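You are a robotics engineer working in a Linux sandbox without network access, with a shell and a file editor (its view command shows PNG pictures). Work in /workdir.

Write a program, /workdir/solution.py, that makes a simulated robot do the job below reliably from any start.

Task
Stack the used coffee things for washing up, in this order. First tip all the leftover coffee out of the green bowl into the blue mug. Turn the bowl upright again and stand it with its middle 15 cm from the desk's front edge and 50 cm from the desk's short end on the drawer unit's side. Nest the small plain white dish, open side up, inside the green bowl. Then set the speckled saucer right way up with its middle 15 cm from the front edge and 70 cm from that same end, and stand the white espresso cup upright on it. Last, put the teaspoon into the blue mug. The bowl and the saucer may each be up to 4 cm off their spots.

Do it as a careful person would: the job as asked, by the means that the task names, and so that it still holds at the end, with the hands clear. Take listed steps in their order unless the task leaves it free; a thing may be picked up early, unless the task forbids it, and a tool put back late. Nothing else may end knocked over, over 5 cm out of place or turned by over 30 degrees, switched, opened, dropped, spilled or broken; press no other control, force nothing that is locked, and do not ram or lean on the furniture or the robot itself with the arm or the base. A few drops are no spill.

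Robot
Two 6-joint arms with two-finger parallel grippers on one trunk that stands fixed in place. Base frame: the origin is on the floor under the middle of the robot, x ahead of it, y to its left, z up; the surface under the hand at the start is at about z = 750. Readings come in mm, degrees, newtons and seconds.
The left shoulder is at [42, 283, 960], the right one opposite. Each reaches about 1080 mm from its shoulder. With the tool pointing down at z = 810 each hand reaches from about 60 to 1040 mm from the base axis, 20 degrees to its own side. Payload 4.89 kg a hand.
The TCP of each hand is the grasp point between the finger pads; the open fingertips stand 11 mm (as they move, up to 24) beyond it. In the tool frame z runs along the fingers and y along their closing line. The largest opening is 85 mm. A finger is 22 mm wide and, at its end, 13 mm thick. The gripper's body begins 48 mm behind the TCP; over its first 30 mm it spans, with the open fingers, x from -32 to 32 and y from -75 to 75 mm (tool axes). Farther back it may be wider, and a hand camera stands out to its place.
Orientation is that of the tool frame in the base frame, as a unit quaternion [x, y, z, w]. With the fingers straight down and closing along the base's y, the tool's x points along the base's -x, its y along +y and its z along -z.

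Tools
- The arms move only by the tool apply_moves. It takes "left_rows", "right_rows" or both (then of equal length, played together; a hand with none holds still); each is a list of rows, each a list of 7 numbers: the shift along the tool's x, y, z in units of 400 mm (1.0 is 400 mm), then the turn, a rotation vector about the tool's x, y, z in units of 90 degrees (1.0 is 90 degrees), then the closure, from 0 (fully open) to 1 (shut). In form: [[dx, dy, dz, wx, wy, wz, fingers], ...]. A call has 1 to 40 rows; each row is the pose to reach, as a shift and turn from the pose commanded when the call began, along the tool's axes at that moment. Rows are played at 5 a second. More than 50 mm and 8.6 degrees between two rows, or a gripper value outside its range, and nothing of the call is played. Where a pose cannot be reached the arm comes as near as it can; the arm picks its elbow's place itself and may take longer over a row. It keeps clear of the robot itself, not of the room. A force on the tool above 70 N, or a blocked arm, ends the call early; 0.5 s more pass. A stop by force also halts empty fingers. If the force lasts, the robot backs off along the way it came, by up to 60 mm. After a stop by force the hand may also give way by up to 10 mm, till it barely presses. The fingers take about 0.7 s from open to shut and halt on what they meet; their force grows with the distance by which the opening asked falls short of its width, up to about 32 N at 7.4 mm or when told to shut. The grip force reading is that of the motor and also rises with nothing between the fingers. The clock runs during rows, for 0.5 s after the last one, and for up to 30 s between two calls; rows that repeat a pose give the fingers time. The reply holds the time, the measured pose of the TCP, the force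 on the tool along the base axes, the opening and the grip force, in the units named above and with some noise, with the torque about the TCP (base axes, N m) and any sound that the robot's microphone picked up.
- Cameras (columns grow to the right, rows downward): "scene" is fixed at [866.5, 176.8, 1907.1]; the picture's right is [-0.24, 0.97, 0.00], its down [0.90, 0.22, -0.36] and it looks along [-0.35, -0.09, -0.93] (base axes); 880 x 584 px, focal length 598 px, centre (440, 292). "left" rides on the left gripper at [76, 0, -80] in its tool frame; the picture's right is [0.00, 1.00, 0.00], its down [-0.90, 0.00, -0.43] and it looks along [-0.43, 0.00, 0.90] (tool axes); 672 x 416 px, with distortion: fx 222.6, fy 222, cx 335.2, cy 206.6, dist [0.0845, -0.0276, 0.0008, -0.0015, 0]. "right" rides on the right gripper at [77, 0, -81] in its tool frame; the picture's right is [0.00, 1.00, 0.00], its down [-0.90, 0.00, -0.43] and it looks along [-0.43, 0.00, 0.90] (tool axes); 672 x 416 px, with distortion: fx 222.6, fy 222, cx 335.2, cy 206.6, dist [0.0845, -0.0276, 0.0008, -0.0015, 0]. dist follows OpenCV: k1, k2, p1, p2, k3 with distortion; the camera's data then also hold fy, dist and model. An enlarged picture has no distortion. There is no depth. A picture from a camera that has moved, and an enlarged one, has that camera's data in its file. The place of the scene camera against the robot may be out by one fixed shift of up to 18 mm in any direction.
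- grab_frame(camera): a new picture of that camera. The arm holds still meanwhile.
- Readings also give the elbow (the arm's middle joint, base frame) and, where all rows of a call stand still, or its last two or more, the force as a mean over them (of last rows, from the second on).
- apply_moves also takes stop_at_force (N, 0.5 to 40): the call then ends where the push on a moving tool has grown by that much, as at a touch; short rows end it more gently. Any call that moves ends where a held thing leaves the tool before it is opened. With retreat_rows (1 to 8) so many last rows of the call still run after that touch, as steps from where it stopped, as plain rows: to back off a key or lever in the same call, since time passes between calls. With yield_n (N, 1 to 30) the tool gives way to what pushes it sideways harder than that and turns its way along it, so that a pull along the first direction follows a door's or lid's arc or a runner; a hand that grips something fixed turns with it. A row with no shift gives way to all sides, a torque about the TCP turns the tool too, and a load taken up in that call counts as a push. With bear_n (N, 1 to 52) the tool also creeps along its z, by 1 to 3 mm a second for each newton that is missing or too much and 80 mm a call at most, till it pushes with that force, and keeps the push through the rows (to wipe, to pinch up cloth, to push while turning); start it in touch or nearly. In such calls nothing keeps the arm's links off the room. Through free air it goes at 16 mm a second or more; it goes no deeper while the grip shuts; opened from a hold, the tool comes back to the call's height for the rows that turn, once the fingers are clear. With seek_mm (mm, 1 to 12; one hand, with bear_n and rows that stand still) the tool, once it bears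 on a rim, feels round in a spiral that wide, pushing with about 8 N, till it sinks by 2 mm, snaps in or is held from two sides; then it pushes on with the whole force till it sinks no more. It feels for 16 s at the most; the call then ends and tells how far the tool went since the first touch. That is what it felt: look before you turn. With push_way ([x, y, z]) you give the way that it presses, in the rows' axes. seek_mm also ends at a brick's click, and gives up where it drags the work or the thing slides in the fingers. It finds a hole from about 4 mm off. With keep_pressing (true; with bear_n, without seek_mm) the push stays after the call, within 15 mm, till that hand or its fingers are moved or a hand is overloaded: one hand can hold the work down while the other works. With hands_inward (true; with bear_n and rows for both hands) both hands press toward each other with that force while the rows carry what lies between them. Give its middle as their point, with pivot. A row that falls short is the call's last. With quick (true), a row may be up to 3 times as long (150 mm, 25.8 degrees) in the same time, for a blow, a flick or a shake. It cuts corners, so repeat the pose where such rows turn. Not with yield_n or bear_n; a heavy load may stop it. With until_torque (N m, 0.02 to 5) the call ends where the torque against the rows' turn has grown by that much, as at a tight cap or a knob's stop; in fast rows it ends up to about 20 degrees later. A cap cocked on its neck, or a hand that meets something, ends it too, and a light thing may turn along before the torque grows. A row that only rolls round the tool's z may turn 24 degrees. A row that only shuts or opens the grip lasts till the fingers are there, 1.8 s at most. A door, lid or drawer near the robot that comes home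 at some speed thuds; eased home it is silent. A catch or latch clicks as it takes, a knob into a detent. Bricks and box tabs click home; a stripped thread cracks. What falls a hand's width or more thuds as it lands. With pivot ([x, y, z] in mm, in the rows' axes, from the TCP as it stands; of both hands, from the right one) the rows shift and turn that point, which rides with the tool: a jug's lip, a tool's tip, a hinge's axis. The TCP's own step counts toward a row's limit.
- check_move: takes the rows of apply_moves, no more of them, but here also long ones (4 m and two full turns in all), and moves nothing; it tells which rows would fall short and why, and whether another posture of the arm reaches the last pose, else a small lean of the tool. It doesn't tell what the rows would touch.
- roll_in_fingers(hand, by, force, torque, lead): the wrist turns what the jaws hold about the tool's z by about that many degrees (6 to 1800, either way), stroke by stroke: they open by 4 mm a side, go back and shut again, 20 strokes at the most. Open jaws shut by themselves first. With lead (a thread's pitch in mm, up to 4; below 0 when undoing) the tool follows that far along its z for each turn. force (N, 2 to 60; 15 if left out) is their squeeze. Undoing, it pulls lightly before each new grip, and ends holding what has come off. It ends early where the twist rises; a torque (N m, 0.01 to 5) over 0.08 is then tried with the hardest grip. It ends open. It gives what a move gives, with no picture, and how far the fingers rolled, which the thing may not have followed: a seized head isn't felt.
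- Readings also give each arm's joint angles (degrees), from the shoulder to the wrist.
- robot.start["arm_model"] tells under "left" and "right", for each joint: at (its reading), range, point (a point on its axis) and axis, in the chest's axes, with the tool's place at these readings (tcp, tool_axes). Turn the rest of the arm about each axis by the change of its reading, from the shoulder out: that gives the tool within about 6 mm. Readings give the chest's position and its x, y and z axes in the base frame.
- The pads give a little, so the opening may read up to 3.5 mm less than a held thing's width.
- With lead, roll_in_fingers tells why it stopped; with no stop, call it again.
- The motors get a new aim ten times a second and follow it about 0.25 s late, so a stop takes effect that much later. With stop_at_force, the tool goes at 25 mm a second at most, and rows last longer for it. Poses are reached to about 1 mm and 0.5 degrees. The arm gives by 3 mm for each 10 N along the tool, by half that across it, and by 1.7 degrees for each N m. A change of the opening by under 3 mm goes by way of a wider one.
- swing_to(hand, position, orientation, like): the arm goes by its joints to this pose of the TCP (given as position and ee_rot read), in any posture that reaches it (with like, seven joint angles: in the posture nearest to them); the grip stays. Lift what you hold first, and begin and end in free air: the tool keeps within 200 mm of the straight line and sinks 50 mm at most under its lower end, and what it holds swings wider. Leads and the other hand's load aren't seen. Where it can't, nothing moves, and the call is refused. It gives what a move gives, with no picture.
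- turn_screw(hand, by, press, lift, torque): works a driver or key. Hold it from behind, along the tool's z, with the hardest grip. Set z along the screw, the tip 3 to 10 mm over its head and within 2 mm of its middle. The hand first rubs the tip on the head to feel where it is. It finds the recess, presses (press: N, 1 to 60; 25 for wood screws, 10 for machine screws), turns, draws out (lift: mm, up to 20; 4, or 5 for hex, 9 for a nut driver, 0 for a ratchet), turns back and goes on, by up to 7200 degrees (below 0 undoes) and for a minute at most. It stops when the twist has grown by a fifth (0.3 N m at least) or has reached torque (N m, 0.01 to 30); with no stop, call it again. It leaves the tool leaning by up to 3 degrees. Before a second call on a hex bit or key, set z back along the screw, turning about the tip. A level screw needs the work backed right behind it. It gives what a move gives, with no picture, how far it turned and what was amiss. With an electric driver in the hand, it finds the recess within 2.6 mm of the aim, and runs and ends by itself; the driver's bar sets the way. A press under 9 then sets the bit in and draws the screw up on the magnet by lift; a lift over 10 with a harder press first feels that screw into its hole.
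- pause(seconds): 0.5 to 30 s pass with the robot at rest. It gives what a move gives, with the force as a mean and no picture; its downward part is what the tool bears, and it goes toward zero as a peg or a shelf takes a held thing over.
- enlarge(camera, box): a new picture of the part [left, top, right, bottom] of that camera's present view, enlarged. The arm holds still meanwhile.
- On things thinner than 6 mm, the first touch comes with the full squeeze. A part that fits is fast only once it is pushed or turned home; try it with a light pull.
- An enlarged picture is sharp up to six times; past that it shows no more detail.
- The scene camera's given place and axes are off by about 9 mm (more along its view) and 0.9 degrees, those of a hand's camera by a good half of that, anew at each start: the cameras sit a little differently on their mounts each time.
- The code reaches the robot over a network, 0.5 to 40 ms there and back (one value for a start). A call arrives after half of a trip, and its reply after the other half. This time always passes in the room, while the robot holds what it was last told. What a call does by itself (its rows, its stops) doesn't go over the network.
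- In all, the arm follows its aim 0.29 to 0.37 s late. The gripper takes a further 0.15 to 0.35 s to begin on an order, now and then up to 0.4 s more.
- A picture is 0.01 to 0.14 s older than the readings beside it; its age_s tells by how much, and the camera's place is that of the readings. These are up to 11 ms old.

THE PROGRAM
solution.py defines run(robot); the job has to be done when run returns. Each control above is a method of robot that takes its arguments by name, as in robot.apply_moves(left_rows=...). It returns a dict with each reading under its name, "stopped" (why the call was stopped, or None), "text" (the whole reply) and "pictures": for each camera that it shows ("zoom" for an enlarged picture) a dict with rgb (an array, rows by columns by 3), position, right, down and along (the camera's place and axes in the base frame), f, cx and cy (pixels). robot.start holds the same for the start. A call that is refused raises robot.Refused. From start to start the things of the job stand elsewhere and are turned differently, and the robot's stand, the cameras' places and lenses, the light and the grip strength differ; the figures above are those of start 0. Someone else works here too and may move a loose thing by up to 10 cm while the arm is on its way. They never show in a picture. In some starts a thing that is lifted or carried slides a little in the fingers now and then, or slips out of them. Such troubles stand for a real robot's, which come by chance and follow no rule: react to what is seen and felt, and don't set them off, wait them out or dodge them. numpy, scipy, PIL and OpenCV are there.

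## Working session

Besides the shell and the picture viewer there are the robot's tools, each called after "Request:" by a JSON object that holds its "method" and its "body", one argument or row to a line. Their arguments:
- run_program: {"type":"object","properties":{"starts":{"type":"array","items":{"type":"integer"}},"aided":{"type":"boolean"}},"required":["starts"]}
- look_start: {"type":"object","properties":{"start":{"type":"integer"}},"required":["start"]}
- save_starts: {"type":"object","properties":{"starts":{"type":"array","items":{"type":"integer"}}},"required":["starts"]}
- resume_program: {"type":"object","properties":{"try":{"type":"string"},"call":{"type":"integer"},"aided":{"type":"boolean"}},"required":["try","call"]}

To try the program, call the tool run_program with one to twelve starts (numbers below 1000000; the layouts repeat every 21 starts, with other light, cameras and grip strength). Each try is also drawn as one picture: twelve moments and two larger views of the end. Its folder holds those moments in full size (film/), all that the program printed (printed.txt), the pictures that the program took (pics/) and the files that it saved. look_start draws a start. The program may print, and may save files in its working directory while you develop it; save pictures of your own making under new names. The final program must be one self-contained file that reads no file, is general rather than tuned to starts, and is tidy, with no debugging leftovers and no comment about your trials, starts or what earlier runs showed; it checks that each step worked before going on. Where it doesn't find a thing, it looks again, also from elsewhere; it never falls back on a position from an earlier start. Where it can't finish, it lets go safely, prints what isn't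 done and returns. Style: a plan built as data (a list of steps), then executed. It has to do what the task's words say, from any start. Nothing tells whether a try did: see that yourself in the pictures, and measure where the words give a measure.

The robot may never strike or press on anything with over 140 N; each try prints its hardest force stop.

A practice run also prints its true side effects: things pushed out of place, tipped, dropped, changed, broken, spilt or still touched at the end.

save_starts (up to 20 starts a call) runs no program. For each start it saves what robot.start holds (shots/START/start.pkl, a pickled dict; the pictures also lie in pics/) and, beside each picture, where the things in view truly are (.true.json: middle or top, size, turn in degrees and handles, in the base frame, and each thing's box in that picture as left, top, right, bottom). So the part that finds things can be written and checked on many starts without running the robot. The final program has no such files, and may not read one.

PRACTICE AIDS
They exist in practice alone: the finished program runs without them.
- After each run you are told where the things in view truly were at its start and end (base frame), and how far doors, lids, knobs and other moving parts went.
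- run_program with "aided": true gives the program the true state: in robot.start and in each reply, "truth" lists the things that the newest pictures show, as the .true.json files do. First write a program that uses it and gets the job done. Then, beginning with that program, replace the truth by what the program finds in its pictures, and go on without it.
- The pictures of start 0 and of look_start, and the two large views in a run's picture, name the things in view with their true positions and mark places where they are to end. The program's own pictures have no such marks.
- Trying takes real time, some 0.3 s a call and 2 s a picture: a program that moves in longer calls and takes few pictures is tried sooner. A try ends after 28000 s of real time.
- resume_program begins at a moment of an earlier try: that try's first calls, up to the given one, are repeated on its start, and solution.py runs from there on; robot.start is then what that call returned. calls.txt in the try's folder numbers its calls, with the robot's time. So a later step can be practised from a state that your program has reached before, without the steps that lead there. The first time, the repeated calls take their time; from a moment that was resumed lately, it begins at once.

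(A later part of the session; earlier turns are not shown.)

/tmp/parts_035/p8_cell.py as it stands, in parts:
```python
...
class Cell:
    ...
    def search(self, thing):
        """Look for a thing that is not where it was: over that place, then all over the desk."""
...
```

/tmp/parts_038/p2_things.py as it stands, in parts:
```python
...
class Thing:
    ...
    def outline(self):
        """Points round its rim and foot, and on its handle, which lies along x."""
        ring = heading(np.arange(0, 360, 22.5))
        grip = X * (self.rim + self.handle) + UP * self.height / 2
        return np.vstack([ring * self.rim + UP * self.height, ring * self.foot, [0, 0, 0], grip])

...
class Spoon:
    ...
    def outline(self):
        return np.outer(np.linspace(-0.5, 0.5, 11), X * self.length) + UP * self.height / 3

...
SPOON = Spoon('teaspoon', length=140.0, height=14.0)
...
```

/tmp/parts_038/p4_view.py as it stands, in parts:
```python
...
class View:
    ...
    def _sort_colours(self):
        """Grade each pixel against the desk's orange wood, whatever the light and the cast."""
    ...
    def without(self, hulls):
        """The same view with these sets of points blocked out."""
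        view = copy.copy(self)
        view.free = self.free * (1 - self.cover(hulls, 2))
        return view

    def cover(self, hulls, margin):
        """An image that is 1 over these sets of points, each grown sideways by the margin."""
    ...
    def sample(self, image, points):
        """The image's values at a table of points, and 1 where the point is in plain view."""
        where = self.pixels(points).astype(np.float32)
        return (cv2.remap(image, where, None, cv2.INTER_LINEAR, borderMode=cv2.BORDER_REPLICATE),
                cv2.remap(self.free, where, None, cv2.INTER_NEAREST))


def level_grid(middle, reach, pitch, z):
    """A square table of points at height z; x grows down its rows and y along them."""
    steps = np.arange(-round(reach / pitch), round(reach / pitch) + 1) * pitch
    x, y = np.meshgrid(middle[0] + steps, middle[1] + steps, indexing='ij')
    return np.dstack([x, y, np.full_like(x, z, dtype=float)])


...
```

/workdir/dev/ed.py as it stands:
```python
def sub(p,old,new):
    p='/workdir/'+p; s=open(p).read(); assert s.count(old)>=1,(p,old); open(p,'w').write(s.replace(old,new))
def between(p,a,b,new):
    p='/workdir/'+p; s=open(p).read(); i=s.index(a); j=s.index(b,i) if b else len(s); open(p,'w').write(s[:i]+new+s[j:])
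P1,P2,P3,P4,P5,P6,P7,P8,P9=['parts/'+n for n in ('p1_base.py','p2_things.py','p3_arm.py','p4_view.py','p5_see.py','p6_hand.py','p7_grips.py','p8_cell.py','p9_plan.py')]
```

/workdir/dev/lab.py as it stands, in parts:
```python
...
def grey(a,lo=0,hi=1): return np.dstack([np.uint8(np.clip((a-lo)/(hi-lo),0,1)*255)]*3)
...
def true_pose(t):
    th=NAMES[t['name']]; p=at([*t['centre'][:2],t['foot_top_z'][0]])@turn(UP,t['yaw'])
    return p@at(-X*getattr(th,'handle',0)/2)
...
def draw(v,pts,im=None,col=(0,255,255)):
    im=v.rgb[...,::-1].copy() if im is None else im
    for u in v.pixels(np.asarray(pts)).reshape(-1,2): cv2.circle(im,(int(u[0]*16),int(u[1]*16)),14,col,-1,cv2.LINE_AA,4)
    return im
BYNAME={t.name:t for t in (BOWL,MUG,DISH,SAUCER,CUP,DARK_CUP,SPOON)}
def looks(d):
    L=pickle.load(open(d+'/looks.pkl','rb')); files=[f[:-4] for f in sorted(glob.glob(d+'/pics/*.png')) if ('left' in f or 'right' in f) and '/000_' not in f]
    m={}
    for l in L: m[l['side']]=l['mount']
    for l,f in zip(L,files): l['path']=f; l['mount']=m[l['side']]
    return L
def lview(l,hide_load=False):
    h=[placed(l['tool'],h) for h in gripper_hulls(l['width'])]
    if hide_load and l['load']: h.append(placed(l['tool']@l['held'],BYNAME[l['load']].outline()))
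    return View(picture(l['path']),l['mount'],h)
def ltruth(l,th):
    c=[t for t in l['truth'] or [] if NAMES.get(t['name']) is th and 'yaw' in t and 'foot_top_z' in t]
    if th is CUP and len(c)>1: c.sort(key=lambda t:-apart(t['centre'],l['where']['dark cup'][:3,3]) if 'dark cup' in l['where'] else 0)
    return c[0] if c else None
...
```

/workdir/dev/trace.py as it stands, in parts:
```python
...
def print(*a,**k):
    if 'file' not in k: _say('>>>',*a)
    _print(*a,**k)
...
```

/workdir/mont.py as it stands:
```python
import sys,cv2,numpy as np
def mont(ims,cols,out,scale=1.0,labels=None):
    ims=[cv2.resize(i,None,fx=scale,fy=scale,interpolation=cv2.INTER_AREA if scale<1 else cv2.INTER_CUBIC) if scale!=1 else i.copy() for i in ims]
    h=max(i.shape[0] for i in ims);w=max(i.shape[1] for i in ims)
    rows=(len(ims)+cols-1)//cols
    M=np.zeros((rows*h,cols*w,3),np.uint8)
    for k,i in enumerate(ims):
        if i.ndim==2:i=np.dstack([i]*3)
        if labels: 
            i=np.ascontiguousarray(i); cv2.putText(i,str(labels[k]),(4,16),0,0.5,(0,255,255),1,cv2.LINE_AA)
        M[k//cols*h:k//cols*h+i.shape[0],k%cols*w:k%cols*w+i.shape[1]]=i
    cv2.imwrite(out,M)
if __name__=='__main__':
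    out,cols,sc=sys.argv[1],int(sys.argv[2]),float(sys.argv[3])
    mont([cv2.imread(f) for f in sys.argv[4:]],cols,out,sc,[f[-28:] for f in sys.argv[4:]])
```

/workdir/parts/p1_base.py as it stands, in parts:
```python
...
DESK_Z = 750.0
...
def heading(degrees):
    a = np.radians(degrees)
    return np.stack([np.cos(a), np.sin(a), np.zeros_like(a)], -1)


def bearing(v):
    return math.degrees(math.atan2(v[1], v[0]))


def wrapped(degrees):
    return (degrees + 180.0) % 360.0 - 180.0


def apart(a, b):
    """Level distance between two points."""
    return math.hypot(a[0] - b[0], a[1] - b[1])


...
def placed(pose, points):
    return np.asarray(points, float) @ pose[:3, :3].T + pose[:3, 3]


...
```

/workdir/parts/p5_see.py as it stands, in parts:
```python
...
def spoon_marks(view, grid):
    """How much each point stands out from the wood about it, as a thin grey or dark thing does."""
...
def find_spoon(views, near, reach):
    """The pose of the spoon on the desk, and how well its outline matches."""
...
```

View /workdir/runs/039_start230/film.png

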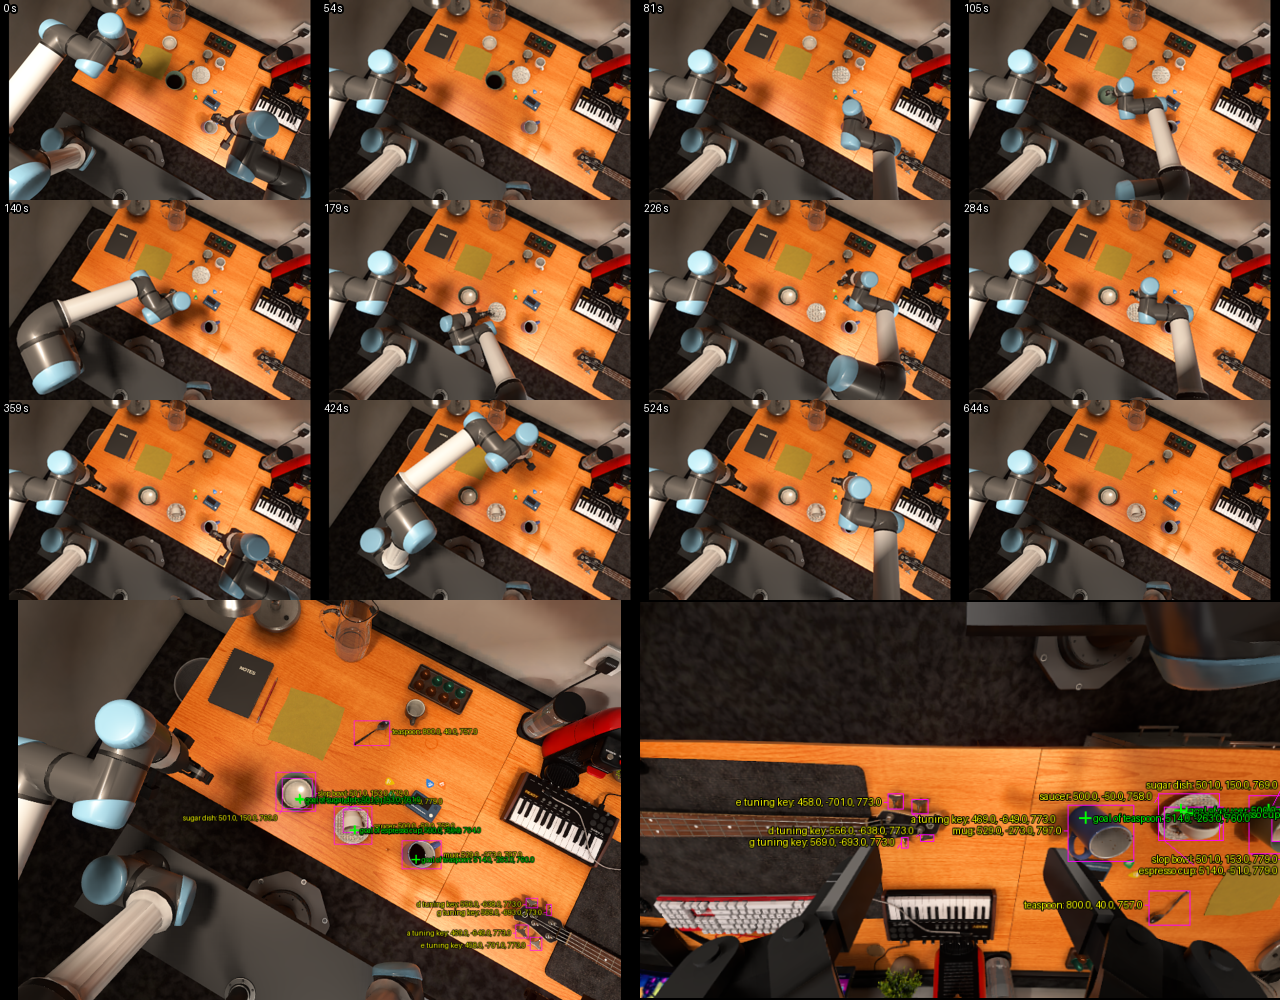

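```bash
cd /workdir; for r in 038_start223 038_start230 038_start229 039_start306; do echo == $r; grep -n "" runs/$r/trace.txt | awk '/grip (espresso|teaspoon)/{c++} c>0' | head -42 | cut -c1-170 | grep -v "find\|place"; done
```

```text
== 038_start223
120: 209.6 grip espresso cup right # 4 spin 0 0.2s
121: 213.5     r apply 13 [840.0, -226.0, 898.0] w 80.5 ff 0.0 F [-0.3, 0.6, -0.4] 
123: 217.4     r apply 11 [854.0, -210.0, 831.0] w 80.5 ff 0.0 F [0.0, -0.1, 0.7] 
126: 220.2     r apply 7 [866.0, -192.0, 795.0] w 80.5 ff 0.1 F [0.9, -0.7, 0.5] 
127: 222.3     r apply 1 [865.0, -192.0, 795.0] w 60.0 ff 34.2 F [0.2, -0.8, 3.2] 
128: 224.0     r apply 5 [866.0, -192.0, 819.0] w 60.0 ff 34.8 F [-0.2, 0.0, -0.6] 
129: 224.0 hold espresso cup look 33 off [-0.8, 1.7, -1.7] tilt 0.2 err [-0.1, -1.7, 0.2] tilt 0.3 true 0
130: 229.8     r apply 23 [605.0, -191.0, 901.0] w 60.0 ff 34.5 F [-0.5, -0.2, -1.0] 
132: 232.9     r apply 10 [450.0, -104.0, 831.0] w 60.0 ff 35.0 F [0.3, 0.0, 0.2] 
133: 232.9 hold espresso cup look 35 off [1.6, 1.6, -0.2] tilt 6.4 err [11.2, 1.9, 20.8] tilt 6.5 true 15
136: 234.8     r apply 5 [442.0, -102.0, 831.0] w 60.0 ff 34.8 F [0.3, -0.6, -1.7] 
137: 236.4     r apply 7 [441.0, -102.0, 819.0] w 60.0 ff 34.7 F [-0.1, -0.4, 1.1] stopped in row 4 (right hand): the force on the tool changed by as much as was asked; t
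138: 237.9     r apply 4 [442.0, -103.0, 831.0] w 60.0 ff 34.9 F [0.1, 0.2, -1.2] 
139: 237.9 >>> stand the espresso cup in the saucer: the espresso cup met something on its way down
140: 239.4     r pause 0 [442.0, -103.0, 830.0] w 60.0 ff 35.5 F [-0.2, 0.6, -1.2] 
141: 239.4 hold espresso cup look 36 off [1.2, 1.4, -1.3] tilt 6.6 err [8.2, 1.7, 19.3] tilt 0.4 true 9
142: 242.5     r apply 10 [584.0, -173.0, 900.0] w 60.0 ff 34.7 F [0.4, 0.0, -1.0] 
144: 245.6     r apply 10 [442.0, -103.0, 832.0] w 60.0 ff 34.8 F [-0.4, 0.5, -1.1] 
145: 245.6 hold espresso cup look 38 off [0.3, 1.7, -2.0] tilt 7.3 err [7.8, 1.9, 18.7] tilt 0.7 true 8
148: 246.7     r apply 1 [443.0, -102.0, 833.0] w 60.0 ff 34.4 F [-0.3, 0.1, -0.5] 
149: 248.3     r apply 7 [444.0, -102.0, 819.0] w 60.0 ff 34.5 F [-0.7, 0.2, 1.2] stopped in row 4 (right hand): the force on the tool changed by as much as was asked; th
150: 249.8     r apply 4 [444.0, -102.0, 832.0] w 60.0 ff 35.0 F [-1.0, -0.2, -1.0] 
151: 249.8 >>> stand the espresso cup in the saucer: the espresso cup met something on its way down
152: 251.3     r pause 0 [444.0, -102.0, 831.0] w 60.0 ff 35.1 F [0.6, 0.4, -0.3] 
153: 251.3 hold espresso cup look 39 off [2.0, 1.6, -2.4] tilt 6.2 err [8.7, 1.8, 18.4] tilt 1.2 true 7
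154: 254.4     r apply 10 [582.0, -175.0, 900.0] w 60.0 ff 34.5 F [-0.7, 0.2, -0.9] 
156: 257.6     r apply 10 [443.0, -102.0, 834.0] w 60.0 ff 34.6 F [-0.2, 0.0, -0.6] 
157: 257.6 hold espresso cup look 41 off [4.4, 0.7, -2.6] tilt 3.5 err [9.9, 1.4, 18.3] tilt 2.5 true 9
160: 258.7     r apply 1 [442.0, -102.0, 834.0] w 60.0 ff 34.5 F [0.2, 0.4, -1.3] 
161: 260.3     r apply 7 [443.0, -101.0, 820.0] w 60.0 ff 34.7 F [-0.3, -0.1, 1.5] stopped in row 4 (right hand): the force on the tool changed by as much as was asked; t
== 038_start230
122: 218.0 grip espresso cup right # 3 spin 180 0.2s
123: 222.1     r apply 14 [891.0, -179.0, 901.0] w 80.1 ff 0.0 F [-0.2, -0.3, 0.4] 
125: 226.2     r apply 11 [901.0, -159.0, 829.0] w 80.1 ff 0.0 F [0.2, 0.4, 0.0] 
128: 228.9     r apply 7 [916.0, -143.0, 794.0] w 80.1 ff 0.0 F [0.2, -0.7, 0.0] 
129: 231.0     r apply 1 [916.0, -143.0, 794.0] w 59.9 ff 27.2 F [-0.4, -0.1, 0.0] 
130: 232.7     r apply 5 [916.0, -142.0, 816.0] w 59.9 ff 26.2 F [0.2, 0.5, -1.0] 
131: 232.7 hold espresso cup look 33 off [0.7, 0.3, -0.1] tilt 0.2 err [-1.4, -0.8, -0.1] tilt 0.0 true 0
132: 238.1     r apply 21 [496.0, -47.0, 899.0] w 60.5 ff 26.5 F [-0.5, 0.1, -1.3] 
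134: 240.2     r apply 5 [497.0, -53.0, 831.0] w 60.5 ff 26.6 F [-0.6, -0.4, -1.0] 
135: 240.2 hold espresso cup look 35 off [0.7, 0.3, -0.1] tilt 0.2 err [0.9, -11.8, 28.8] tilt 0.0 true 21
138: 241.3     r apply 1 [497.0, -50.0, 832.0] w 60.5 ff 26.8 F [-0.7, 1.1, -1.1] 
139: 242.5     r apply 7 [497.0, -51.0, 827.0] w 60.5 ff 26.6 F [0.3, 0.6, 0.6] stopped in row 3 (right hand): the force on the tool changed by as much as was asked; the 
140: 243.4     r apply 1 [497.0, -51.0, 831.0] w 60.5 ff 26.5 F [-0.1, 0.7, -0.5] 
141: 243.4 >>> stand the espresso cup in the saucer: the espresso cup met something on its way down
142: 245.0     r pause 0 [497.0, -51.0, 831.0] w 60.5 ff 26.9 F [-0.4, 0.8, -1.2] 
143: 245.0 hold espresso cup look 36 off [0.7, 0.3, -0.1] tilt 0.2 err [1.3, -12.4, 28.6] tilt 0.1 true 21
144: 246.8     r apply 4 [486.0, -11.0, 844.0] w 60.5 ff 26.9 F [-0.1, 0.8, -1.2] 
146: 248.6     r apply 4 [497.0, -52.0, 830.0] w 60.5 ff 27.1 F [-0.1, -0.4, -0.6] 
147: 248.6 hold espresso cup look 38 off [0.7, 0.3, -0.1] tilt 0.2 err [0.9, -12.0, 27.7] tilt 0.1 true 21
150: 249.7     r apply 1 [496.0, -50.0, 831.0] w 60.5 ff 26.5 F [-0.3, -0.3, -0.6] 
151: 251.0     r apply 7 [496.0, -49.0, 827.0] w 60.5 ff 26.3 F [-0.5, 0.5, 1.0] stopped in row 3 (right hand): the force on the tool changed by as much as was asked; the
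152: 252.0     r apply 1 [496.0, -51.0, 830.0] w 60.5 ff 26.5 F [0.1, 0.3, -2.2] 
153: 252.0 >>> stand the espresso cup in the saucer: the espresso cup met something on its way down
154: 253.5     r pause 0 [497.0, -50.0, 831.0] w 60.5 ff 26.4 F [1.0, 0.8, -0.4] 
155: 253.5 hold espresso cup look 39 off [0.7, 0.3, -0.1] tilt 0.2 err [1.3, -12.4, 28.2] tilt 0.2 true 21
156: 255.3     r apply 4 [485.0, -12.0, 843.0] w 60.5 ff 26.9 F [-0.2, 0.2, -0.9] 
158: 257.1     r apply 4 [497.0, -49.0, 832.0] w 60.5 ff 27.2 F [0.4, 0.2, -1.2] 
159: 257.1 hold espresso cup look 41 off [0.7, 0.3, -0.1] tilt 0.2 err [1.4, -11.6, 28.5] tilt 0.2 true 21
162: 258.2     r apply 1 [496.0, -51.0, 831.0] w 60.5 ff 26.6 F [-0.6, 1.5, -1.7] 
163: 259.5     r apply 7 [496.0, -52.0, 827.0] w 60.5 ff 27.1 F [0.4, -0.3, 1.5] stopped in row 3 (right hand): the force on the tool changed by as much as was asked; the
== 038_start229
164: 267.5 grip espresso cup right # 3 spin 180 0.2s
165: 271.7     r apply 14 [938.0, -227.0, 898.0] w 80.5 ff 0.0 F [-0.3, 0.8, 0.4] 
167: 275.7     r apply 11 [956.0, -209.0, 832.0] w 80.5 ff 0.1 F [0.5, 0.2, -0.1] 
170: 278.5     r apply 7 [968.0, -191.0, 793.0] w 80.5 ff 0.0 F [0.2, -0.4, 0.3] 
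171: 280.6     r apply 1 [968.0, -191.0, 793.0] w 59.9 ff 39.2 F [0.5, 0.3, 1.0] 
172: 282.3     r apply 5 [968.0, -191.0, 816.0] w 59.9 ff 39.6 F [0.6, -0.4, -0.5] 
173: 282.3 hold espresso cup look 43 off [0.1, -0.7, 0.1] tilt 0.2 err [0.9, -0.0, 0.3] tilt 0.0 true 0
174: 287.8     r apply 21 [551.0, -97.0, 899.0] w 59.5 ff 38.7 F [0.5, 0.2, -0.3] 
176: 289.8     r apply 5 [549.0, -101.0, 831.0] w 59.5 ff 39.1 F [0.3, 0.8, -1.3] 
177: 289.8 hold espresso cup look 45 off [0.1, -0.7, 0.1] tilt 0.2 err [1.5, -0.8, -2.4] tilt 0.1 true 3
180: 290.9     r apply 1 [550.0, -101.0, 830.0] w 59.5 ff 38.8 F [0.6, -0.5, -1.0] 
181: 293.4     r apply 7 [550.0, -103.0, 796.0] w 59.5 ff 39.0 F [-0.1, 0.5, 0.2] stopped in row 7 (right hand): the force on the tool changed by as much as was asked; th
182: 293.4 lowered espresso cup -2.1
183: 295.1     r apply 1 [550.0, -103.0, 796.0] w 80.7 ff 0.1 F [-0.1, 0.5, -0.4] 
184: 297.2     r apply 7 [562.0, -121.0, 831.0] w 80.7 ff 0.1 F [-0.3, 0.3, -1.3] 
185: 299.1     r apply 6 [573.0, -144.0, 905.0] w 80.7 ff 0.0 F [-0.4, 0.1, 0.0] 
186: 300.9     r apply 5 [565.0, -126.0, 944.0] w 80.7 ff 0.2 F [-1.0, 0.7, -0.4] 
188: 300.9 >>> done: stand the espresso cup in the saucer
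189: 300.9 grip teaspoon right # 18 spin 0.0 1.0s
190: 308.1     r apply 19 [732.0, -52.0, 907.0] w 23.7 ff 0.1 F [0.1, -0.4, -0.4] 
191: 312.6     r apply 19 [904.0, 22.0, 869.0] w 23.7 ff 0.1 F [-0.3, -0.5, -0.1] 
193: 317.5     r apply 11 [912.0, 31.0, 789.0] w 23.7 ff 0.0 F [0.1, -0.2, -0.2] 
194: 319.5     r apply 8 [912.0, 31.0, 776.0] w 23.7 ff 0.3 F [-0.7, 0.6, 1.0] stopped in row 7 (right hand): the force on the tool changed by as much as was asked; the c
195: 320.4     r apply 1 [911.0, 31.0, 777.0] w 23.7 ff 0.0 F [-0.3, 0.6, 0.0] 
196: 321.7     r apply 1 [911.0, 31.0, 777.0] w 7.3 ff 39.5 F [0.0, 0.0, 0.9] 
197: 323.4     r apply 5 [912.0, 32.0, 801.0] w 7.3 ff 39.6 F [-0.6, -0.4, -0.8] 
198: 329.7     r apply 26 [541.0, -363.0, 908.0] w 7.3 ff 39.3 F [0.1, 0.3, -0.3] 
200: 333.9     r apply 16 [522.0, -272.0, 952.0] w 7.3 ff 39.4 F [0.3, 0.2, 0.2] 
203: 335.0     r apply 1 [522.0, -278.0, 951.0] w 7.3 ff 39.9 F [-0.7, 0.8, 0.0] 
204: 339.6     r apply 14 [521.0, -277.0, 862.0] w 6.8 ff 39.4 F [0.2, 1.0, -1.0] stopped in row 14 (right hand): the force on the tool changed by as much as was asked; t
205: 339.6 lowered teaspoon -10.8
== 039_start306
111: 205.5 grip espresso cup right # 3 spin 180 0.2s
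112: 209.6     l apply 14 [390.0, 349.0, 1099.0] w 29.9 ff 0.1 F [-0.5, 0.2, 0.1] 
113: 214.6     r apply 20 [889.0, -177.0, 902.0] w 80.5 ff 0.0 F [0.6, -0.5, -0.2] 
115: 218.7     r apply 11 [907.0, -157.0, 829.0] w 80.5 ff 0.1 F [-0.1, -0.6, -0.9] 
118: 221.4     r apply 7 [920.0, -140.0, 794.0] w 80.5 ff 0.1 F [0.0, 0.1, 0.1] 
119: 223.6     r apply 1 [920.0, -140.0, 794.0] w 59.7 ff 44.5 F [0.5, 0.7, 2.3] 
120: 225.3     r apply 5 [920.0, -141.0, 817.0] w 59.7 ff 44.4 F [-0.1, -0.2, -1.4] 
121: 225.3 hold espresso cup look 30 off [-0.2, -1.2, -0.1] tilt 0.2 err [2.0, 1.4, 0.4] tilt 0.1 true 0
122: 230.8     r apply 21 [496.0, -44.0, 900.0] w 59.7 ff 44.4 F [-0.3, 0.3, -1.6] 
124: 232.9     r apply 5 [497.0, -46.0, 831.0] w 59.7 ff 44.7 F [0.4, -0.8, -1.5] 
125: 232.9 hold espresso cup look 32 off [-0.2, -1.2, -0.1] tilt 0.2 err [1.2, 2.7, 0.7] tilt 0.2 true 0
128: 235.5     r apply 9 [495.0, -47.0, 799.0] w 59.7 ff 44.9 F [0.4, -0.5, 1.1] stopped in row 7 (right hand): the force on the tool changed by as much as was asked; the
129: 235.5 lowered espresso cup 0.0
130: 236.8     r apply 1 [495.0, -47.0, 799.0] w 80.2 ff 0.1 F [0.1, -0.1, -0.3] 
131: 238.9     r apply 7 [500.0, -70.0, 834.0] w 80.2 ff 0.1 F [-0.7, 1.0, 0.0] 
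132: 240.9     r apply 6 [507.0, -93.0, 907.0] w 80.2 ff 0.1 F [0.0, 0.5, -0.5] 
133: 242.7     r apply 5 [506.0, -75.0, 944.0] w 80.2 ff 0.0 F [0.1, 0.3, 0.0] 
135: 242.7 >>> done: stand the espresso cup in the saucer
136: 242.7 grip teaspoon left # 0 spin 0.0 1.5s
137: 248.7     r apply 17 [333.0, -562.0, 1121.0] w 79.5 ff 0.0 F [-0.1, -0.2, -0.3] 
138: 253.0     l apply 17 [836.0, 103.0, 864.0] w 23.9 ff 0.0 F [0.7, 0.0, 0.4] 
140: 257.9     l apply 11 [860.0, 96.0, 790.0] w 23.9 ff 0.1 F [0.1, 0.7, 0.1] 
141: 259.9     l apply 8 [860.0, 96.0, 776.0] w 23.9 ff 0.1 F [-0.3, 0.5, 0.7] stopped in row 7 (left hand): the force on the tool changed by as much as was asked; the co
142: 260.8     l apply 1 [860.0, 96.0, 777.0] w 23.9 ff 0.1 F [0.6, -0.9, -0.9] 
143: 262.4     l apply 1 [860.0, 96.0, 777.0] w 7.6 ff 44.8 F [1.3, 0.5, 0.2] 
144: 264.1     l apply 5 [860.0, 96.0, 802.0] w 0.0 ff 36.0 F [-0.1, -0.4, -0.1] 
145: 265.7     l apply 1 [860.0, 96.0, 802.0] w 24.0 ff 0.0 F [-1.0, -0.3, -0.3] 
146: 265.7 >>> put the teaspoon into the blue mug: the teaspoon is not in the fingers
147: 270.1     l apply 11 [860.0, 96.0, 879.0] w 24.0 ff 0.1 F [-0.5, -0.3, 0.4] 
148: 272.0     l apply 5 [858.0, 91.0, 940.0] w 24.0 ff 0.0 F [0.9, 0.0, 0.3] 
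150: 272.0 grip teaspoon left # 0 spin 0.0 1.4s
151: 276.4     l apply 5 [838.0, 111.0, 865.0] w 24.0 ff 0.1 F [0.5, 0.2, 0.6] 
```

```bash
cd /workdir; cat > dev/t43.py <<'E'
import re,glob
for f in sorted(glob.glob('runs/03[3-9]*/trace.txt')+glob.glob('runs/04*/trace.txt')):
    cur=None;seq=[]
    def flush():
        global seq
        if seq:
            ff=[s[1] for s in seq]
            if min(ff)<.8*ff[0] or max(s[0] for s in seq)-min(s[0] for s in seq)>1.5: print(f[5:-10],cur,' '.join('%.1f/%.0f%s'%s for s in seq))
        seq=[]
    hold=False
    for l in open(f):
        m=re.search(r'grip (.*) (left|right)',l)
        if m: flush(); cur=m[1]; hold=False
        m=re.search(r'apply (\d+) .* w ([\d.-]+) ff ([\d.-]+) F \[.*\] (.*)',l)
        if m:
            w,ff=float(m[2]),float(m[3])
            if not hold and m[1]=='1' and ff>8: hold=True
            elif hold and m[1]=='1' and ff<2: hold=False; flush()
            if hold: seq.append((w,ff,'!' if 'left the tool' in l else ''))
    flush()
E
python dev/t43.py
```

```text
035_start110 green bowl 3.4/30 3.4/28 3.4/29 3.4/29 3.4/29 3.4/28 3.4/28 3.4/28 0.1/27!
035_start112 green bowl 5.3/19 5.3/19 4.1/18 4.1/18 4.1/18 4.1/18 3.3/16 3.3/16 0.0/17!
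036_start12 saucer 3.0/19 0.0/18
036_start12 saucer 3.2/20 0.1/19!
036_start12 teaspoon 7.7/24 7.7/24 0.1/19! 0.1/19
036_start12 teaspoon 7.6/24 7.6/24 3.1/19 3.1/19 3.1/19 3.1/19
036_start2 saucer 2.9/24 1.3/22 0.0/24! 0.0/24
036_start2 teaspoon 7.9/28 0.1/24
037_start12 green bowl 5.1/22 5.1/22 5.1/22 5.1/22 5.1/22 5.1/22 5.1/22 5.1/23 0.1/19!
037_start12 saucer 3.7/19 2.1/18 2.1/18 2.1/18 2.1/18
037_start2 saucer 3.1/24 2.0/23 1.2/22 1.2/22 1.8/23
037_start2 saucer 3.3/24 2.0/23 1.4/22 1.4/22 2.3/23
037_start5 saucer 2.4/30 1.5/29 0.2/28
037_start5 saucer 3.2/30 1.5/29 1.5/28 1.5/29 1.5/28
037_start5 espresso cup 60.8/35 60.8/35 0.0/29!
038_start223 saucer 3.2/30 0.8/28 0.0/28!
038_start223 saucer 3.5/30 1.9/28 1.9/28 1.9/29 1.9/29
038_start229 green bowl 5.1/38 5.1/38 5.1/37 4.2/36 4.2/37 4.2/36 4.2/36 4.2/36 4.2/36 3.3/34 3.3/34
038_start230 green bowl 2.7/22 2.7/22 2.7/21 2.7/22 2.7/22 2.7/22 2.7/22 2.7/22 0.3/21!
039_start223 green bowl 5.3/33 5.3/33 5.0/33 5.0/33 3.9/31 3.9/31 3.9/30 2.9/29 2.9/30 2.9/30
039_start223 saucer 3.1/30 1.8/29 1.2/28 1.2/28
039_start230 saucer 3.6/23 1.8/21 1.8/22 1.8/21
039_start230 espresso cup 60.1/27 60.3/6 0.1/21!
039_start306 saucer 3.0/39 1.4/38 1.9/39 1.5/38
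039_start306 teaspoon 7.6/45 0.0/36
039_start306 teaspoon 7.8/44 7.8/45 0.0/36!
039_start306 teaspoon 7.4/44 7.4/45 7.4/46 2.8/40 2.8/39
```

```bash
cd /workdir; cat > dev/t44.py <<'E'
exec(open('/workdir/dev/lab.py').read())
L=looks('runs/039_start223'); ims=[]
for i in (31,32):
    l=L[i]; v=lview(l); near=L[31]['where']['teaspoon'][:3,3]
    hulls=[placed(p,BYNAME[k].outline()) for k,p in l['where'].items() if k!='teaspoon']; v=v.without(hulls)
    for reach in (10,130):
        p,s=find_spoon([v],near,reach); print(i,reach,p[:3,3].round(),round(bearing(p[:3,0])),s)
    im=draw(v,placed(p,SPOON.outline())); ims.append(im)
    g=level_grid(near,220,1.0,757); m,se=spoon_marks(v,g); ims.append(cv2.resize(grey(m*se),(672,416)))
mont(ims,2,'v/a.png',1,['']*4)
E
python dev/t44.py
```

```text
31 10 [826.  11. 750.] 156 0.5096946
31 130 [956. -99. 750.] 88 0.6398765
32 10 [828.  10. 750.] 155 0.7441486
32 130 [828.  10. 750.] 155 0.7441486
```

View /workdir/v/a.png

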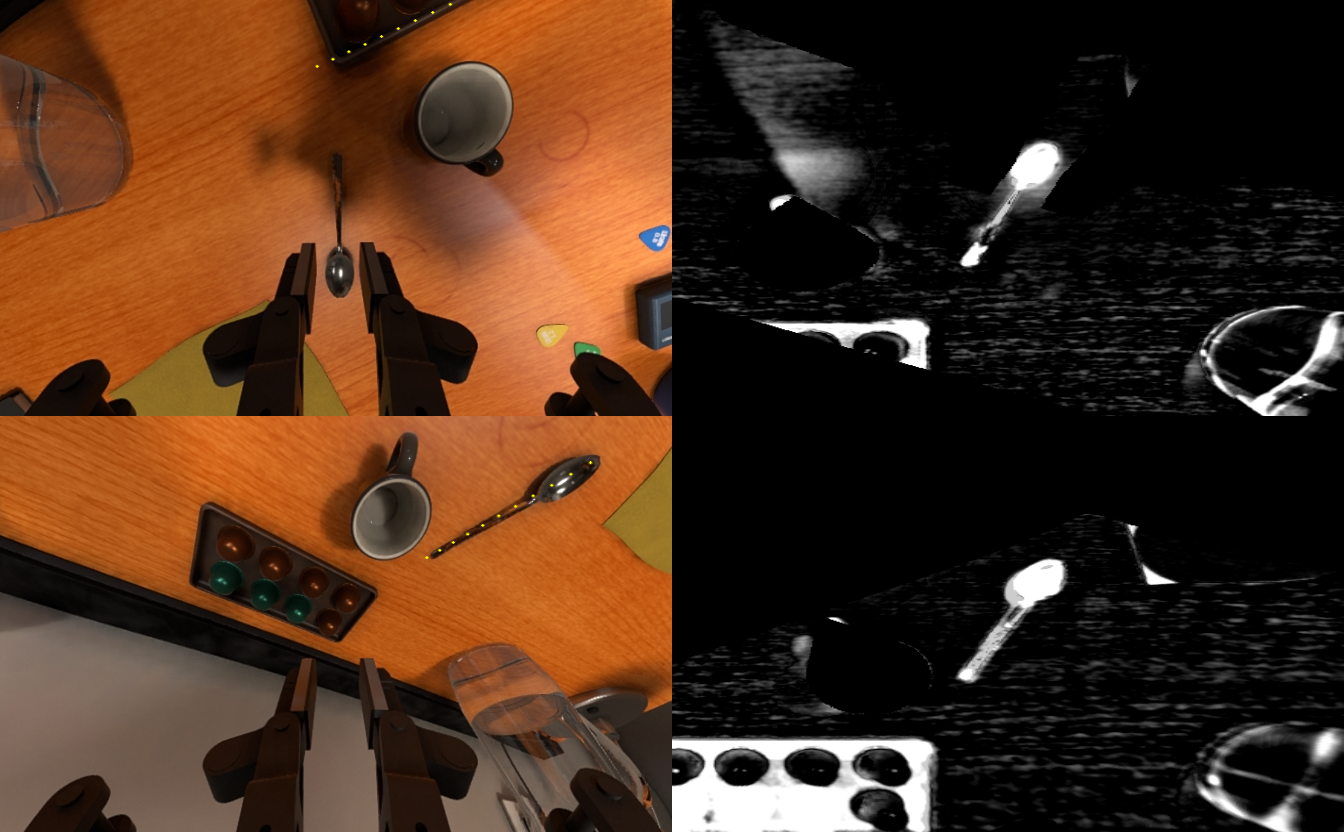

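```bash
cd /workdir; cat > dev/t45.py <<'E'
# spoon scores: true place, and the best elsewhere
exec(open('/workdir/dev/lab.py').read())
if len(sys.argv)>1: exec(open(sys.argv[1]).read())
from multiprocessing import Pool
def one(d):
    L=looks(d); out=[]
    def run(tag,ls,t,reach,near):
        vs=[lview(l,True) for l in ls]; l=ls[-1]; W=L[7]['where'] if tag=='survey' else l['where']
        hulls=[placed(p,BYNAME[k].outline()) for k,p in W.items() if k!='teaspoon']; vs=[v.without(hulls) for v in vs]
        tp=true_pose(t); tp[2,3]=DESK_Z
        if min(v.sample(v.free,placed(tp,SPOON.outline())[None])[1].mean() for v in vs[:1])<.9 and tag!='survey': return
        p,s=find_spoon(vs,tp[:3,3],10); e=apart(p[:3,3],tp[:3,3]); a=wrapped(bearing(p[:3,0])-t['yaw'])
        box=placed(tp,[[x,y,z] for x in(-78,78) for y in (-22,22) for z in(0,14)])
        import copy; ws=[]
        for v in vs:
            w=copy.copy(v); m=v.cover([box],2)>0; rgb=cv2.inpaint(v.rgb,np.uint8(m),3,cv2.INPAINT_TELEA); w.rgb=rgb; w._sort_colours(); ws.append(w)
        q,f=find_spoon(ws,tp[:3,3] if near is None else near,reach)
        out.append((d[5:],tag,s,e,a,f,(q[0,3]-l['corner'][0]).round(),(l['corner'][1]-q[1,3]).round()))
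    t=next(ltruth(l,SPOON) for l in L if ltruth(l,SPOON))
    c=L[7]['corner']; run('survey',L[1:7],t,430,np.array([c[0]+380,c[1]-720,DESK_Z]))
    for i,l in enumerate(L):
        t=ltruth(l,SPOON)
        if i>20 and t and not l['load'] and t['centre'][2]<765 and apart(l['tool'][:3,3],t['centre'])<130 and (d!='runs/039_start223' or i<34): run('look%d'%i,[l],t,220,None)
    return out
R=sum(Pool(2).map(one,sorted(glob.glob('runs/03[89]_*')+glob.glob('runs/04*'))),[])
for kind in ('survey','look'):
    r=[x for x in R if x[1].startswith(kind)]; print(kind,len(r))
    print(' low true',*['%s/%s %.2f'%(x[0][-3:],x[1],x[2]) for x in sorted(r,key=lambda x:x[2])[:7]],sep=', ')
    print(' errors',*['%s/%s %.1f %.0fdeg'%(x[0][-3:],x[1],x[3],x[4]) for x in sorted(r,key=lambda x:-x[3]-abs(x[4]))[:4]],sep=', ')
    print(' high false',*['%s/%s %.2f@%d,%d'%(x[0][-3:],x[1],x[5],x[6],x[7]) for x in sorted(r,key=lambda x:-x[5])[:7]],sep=', ')
E
time python dev/t45.py
```

```text
survey 18
 low true, 223/survey 0.48, 223/survey 0.49, 225/survey 0.54, 306/survey 0.60, 210/survey 0.60, 302/survey 0.62, 305/survey 0.62
 errors, 230/survey 4.2 2deg, 230/survey 3.4 2deg, 223/survey 4.5 0deg, 223/survey 4.2 0deg
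 high false, 213/survey 0.39@703,656, 229/survey 0.38@704,670, 210/survey 0.38@697,646, 211/survey 0.38@701,657, 220/survey 0.37@698,652, 302/survey 0.37@700,648, 305/survey 0.37@702,644
look 31
 low true, 223/look33 0.50, 223/look31 0.51, 305/look31 0.72, 214/look32 0.72, 210/look33 0.75, 221/look32 0.77, 225/look32 0.78
 errors, 304/look31 5.4 0deg, 230/look112 4.1 1deg, 230/look56 3.3 2deg, 230/look104 3.9 1deg
 high false, 223/look31 0.64@657,708, 223/look33 0.63@657,708, 213/look35 0.57@713,650, 306/look41 0.55@418,890, 305/look31 0.55@710,652, 221/look32 0.54@710,652, 210/look33 0.51@698,649
real	1m46.524s
user	2m54.882s
sys	0m8.615s
```

```bash
cd /workdir; cat > dev/t46.py <<'E'
exec(open('/workdir/dev/lab.py').read())
ims=[]
for d in ('039_start223','038_start225','039_start306'):
    L=looks('runs/'+d); t=next(ltruth(l,SPOON) for l in L if ltruth(l,SPOON)); g=level_grid(t['centre'],110,1.0,757); ms=[];ss=[]
    for l in L[1:7]:
        v=lview(l); m,se=spoon_marks(v,g); ms.append(m); ss.append(se)
        im=v.sample(v.rgb,g)[0][...,::-1]*np.uint8(se[...,None]); ims.append(np.vstack([im,grey(m*se)]))
    f=grey((np.array(ms)*ss).sum(0)/np.maximum(np.sum(ss,0),1)); ims.append(np.vstack([f,f*0]))
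mont(ims,7,'v/a.png',.85,['']*21)
E
python dev/t46.py
```

```text
(no output)
```

View /workdir/v/a.png

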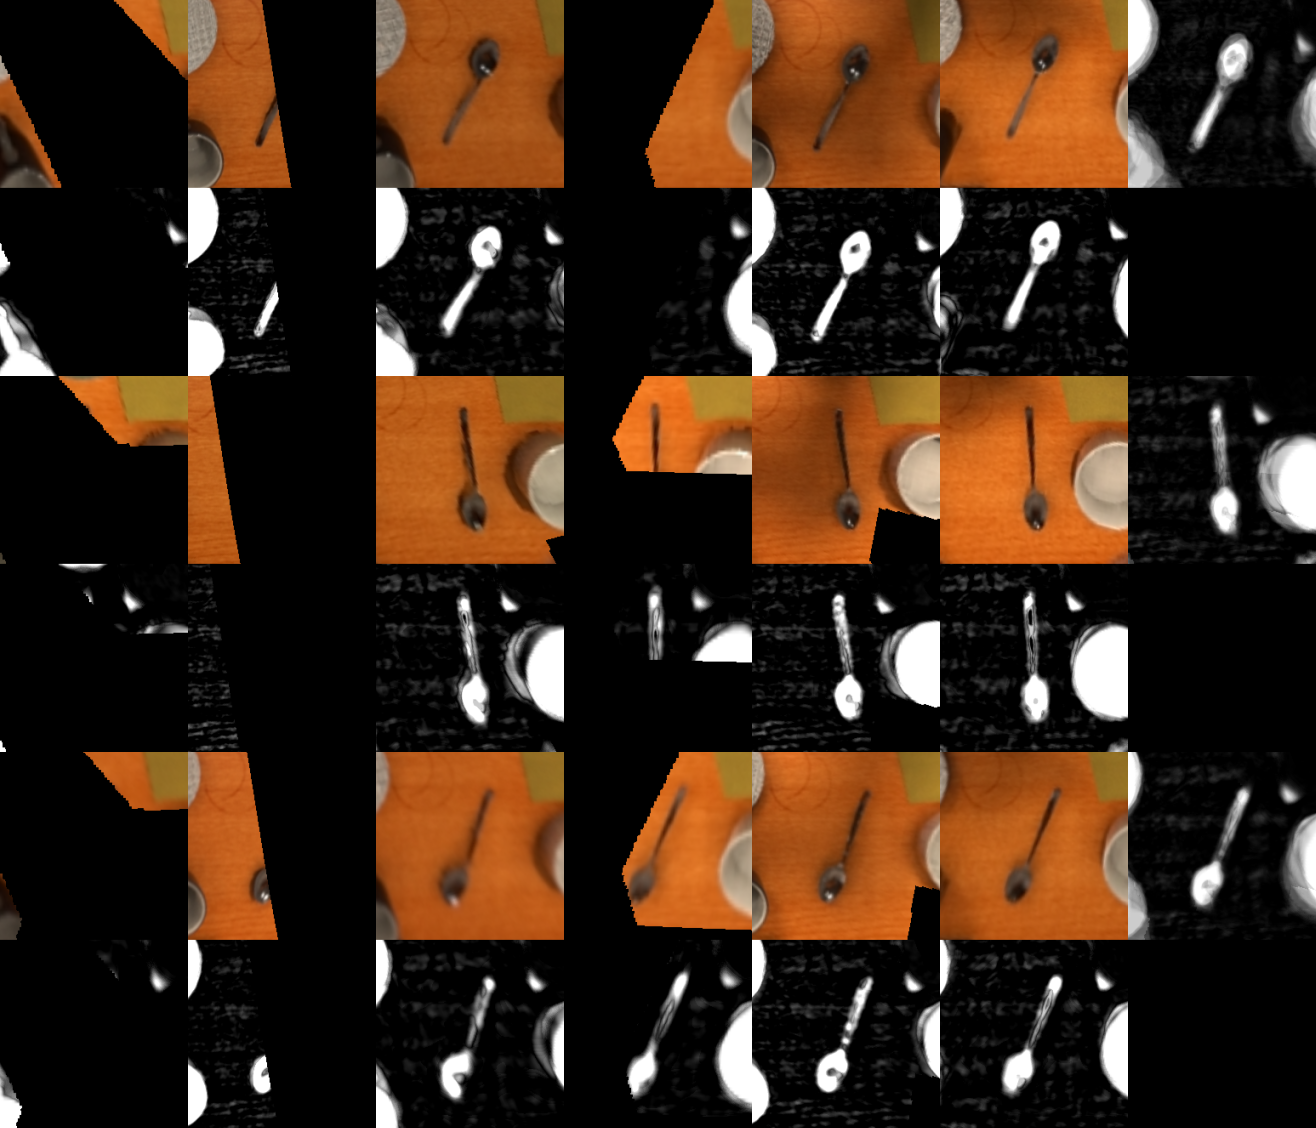

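```bash
cd /workdir; cat > /tmp/e3.py <<'E'
exec(open('/workdir/dev/ed.py').read())
between(P5,"    ring = heading(np.arange(25, 340, 15.0) + 180)","    blobs = cv2",'''    ring = heading(np.arange(0, 160, 15.0)) @ [1, 1j, 0]
    oval = ring.real * 22.5 + ring.imag * 14.5j
    shaft = np.arange(-115, -25, 4.0)
    bands = [np.r_[oval * 0.45, oval * 0.85], oval * 1.35, shaft + 2j, np.r_[shaft + 10j, -127]]

    def scores(trials):
        """Each trial is the middle of the spoon's bowl, and the spoon's bearing.  Bowl and shaft
        have to stand out, and the desk has to be bare on either side of them."""
        means = []
        for band in (*bands, *map(np.conj, bands)):
            points = (trials[:, :2] - grid[0, 0, :2]) @ [[1], [1j]] + np.exp(1j * np.radians(trials[:, 2:])) * band
            where = np.float32(np.dstack([points.imag, points.real]) / pitch)
            shown = cv2.remap(seen, where, None, cv2.INTER_LINEAR).mean(1)
            means.append(cv2.remap(marks, where, None, cv2.INTER_LINEAR).mean(1) / np.maximum(shown, 0.5))
        on, beside = np.reshape(means, (2, 2, 2, -1)).transpose(2, 0, 1, 3)
        return np.sqrt(np.maximum(on.mean(0) - 2 * beside.max(0), 0).prod(0))

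''')
E
python /tmp/e3.py; time python dev/t45.py
```

```text
survey 18
 low true, 223/survey 0.47, 223/survey 0.48, 225/survey 0.53, 306/survey 0.59, 210/survey 0.61, 305/survey 0.61, 302/survey 0.61
 errors, 230/survey 4.7 2deg, 223/survey 6.1 -1deg, 223/survey 5.6 -0deg, 220/survey 4.7 1deg
 high false, 220/survey 0.32@697,654, 210/survey 0.32@709,648, 229/survey 0.31@700,672, 213/survey 0.30@700,657, 302/survey 0.30@699,650, 301/survey 0.29@704,655, 305/survey 0.29@699,646
look 31
 low true, 223/look31 0.49, 223/look33 0.50, 214/look32 0.58, 305/look31 0.69, 306/look41 0.70, 210/look33 0.74, 221/look32 0.75
 errors, 230/look104 5.3 2deg, 230/look112 5.2 2deg, 230/look48 4.5 3deg, 230/look35 4.8 2deg
 high false, 305/look31 0.55@711,651, 306/look41 0.54@417,891, 223/look33 0.51@658,702, 210/look33 0.49@697,650, 223/look31 0.48@657,703, 306/look40 0.48@418,899, 306/look34 0.45@688,652
real	1m59.742s
user	3m10.675s
sys	0m10.073s
```

```bash
cd /workdir; cat > dev/t44.py <<'E'
exec(open('/workdir/dev/lab.py').read())
ims=[]
for d,i in (('039_start305',31),('039_start306',41),('038_start214',32)):
    L=looks('runs/'+d); l=L[i]; v=lview(l); t=ltruth(l,SPOON); near=np.r_[t['centre'][:2],750]
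    hulls=[placed(p,BYNAME[k].outline()) for k,p in l['where'].items() if k!='teaspoon']; v=v.without(hulls)
    p,s=find_spoon([v],near,10); print(d,s,p[:3,3].round(1),t['centre'],bearing(p[:3,0]),t['yaw'])
    im=draw(v,placed(p,SPOON.outline())); ims.append(im)
    g=level_grid(near,280,1.0,757); m,se=spoon_marks(v,g); ims.append(cv2.resize(grey(m*se+.15*(1-se)),(416,416)))
cv2.imwrite('v/a.png',np.vstack([np.hstack(ims[i:i+2]) for i in (0,2,4)]))
E
python dev/t44.py
```

```text
039_start305 0.6912947 [910.5  13.8 750. ] [907.0, 12.0, 757.0] 25.554475164481538 26.0
039_start306 0.69562954 [841.   62.9 750. ] [840.0, 60.0, 757.0] -32.9670757468427 -32.0
038_start214 0.57691914 [917.1  48.6 750. ] [916.0, 49.0, 757.0] 167.49739012205535 168.0
```

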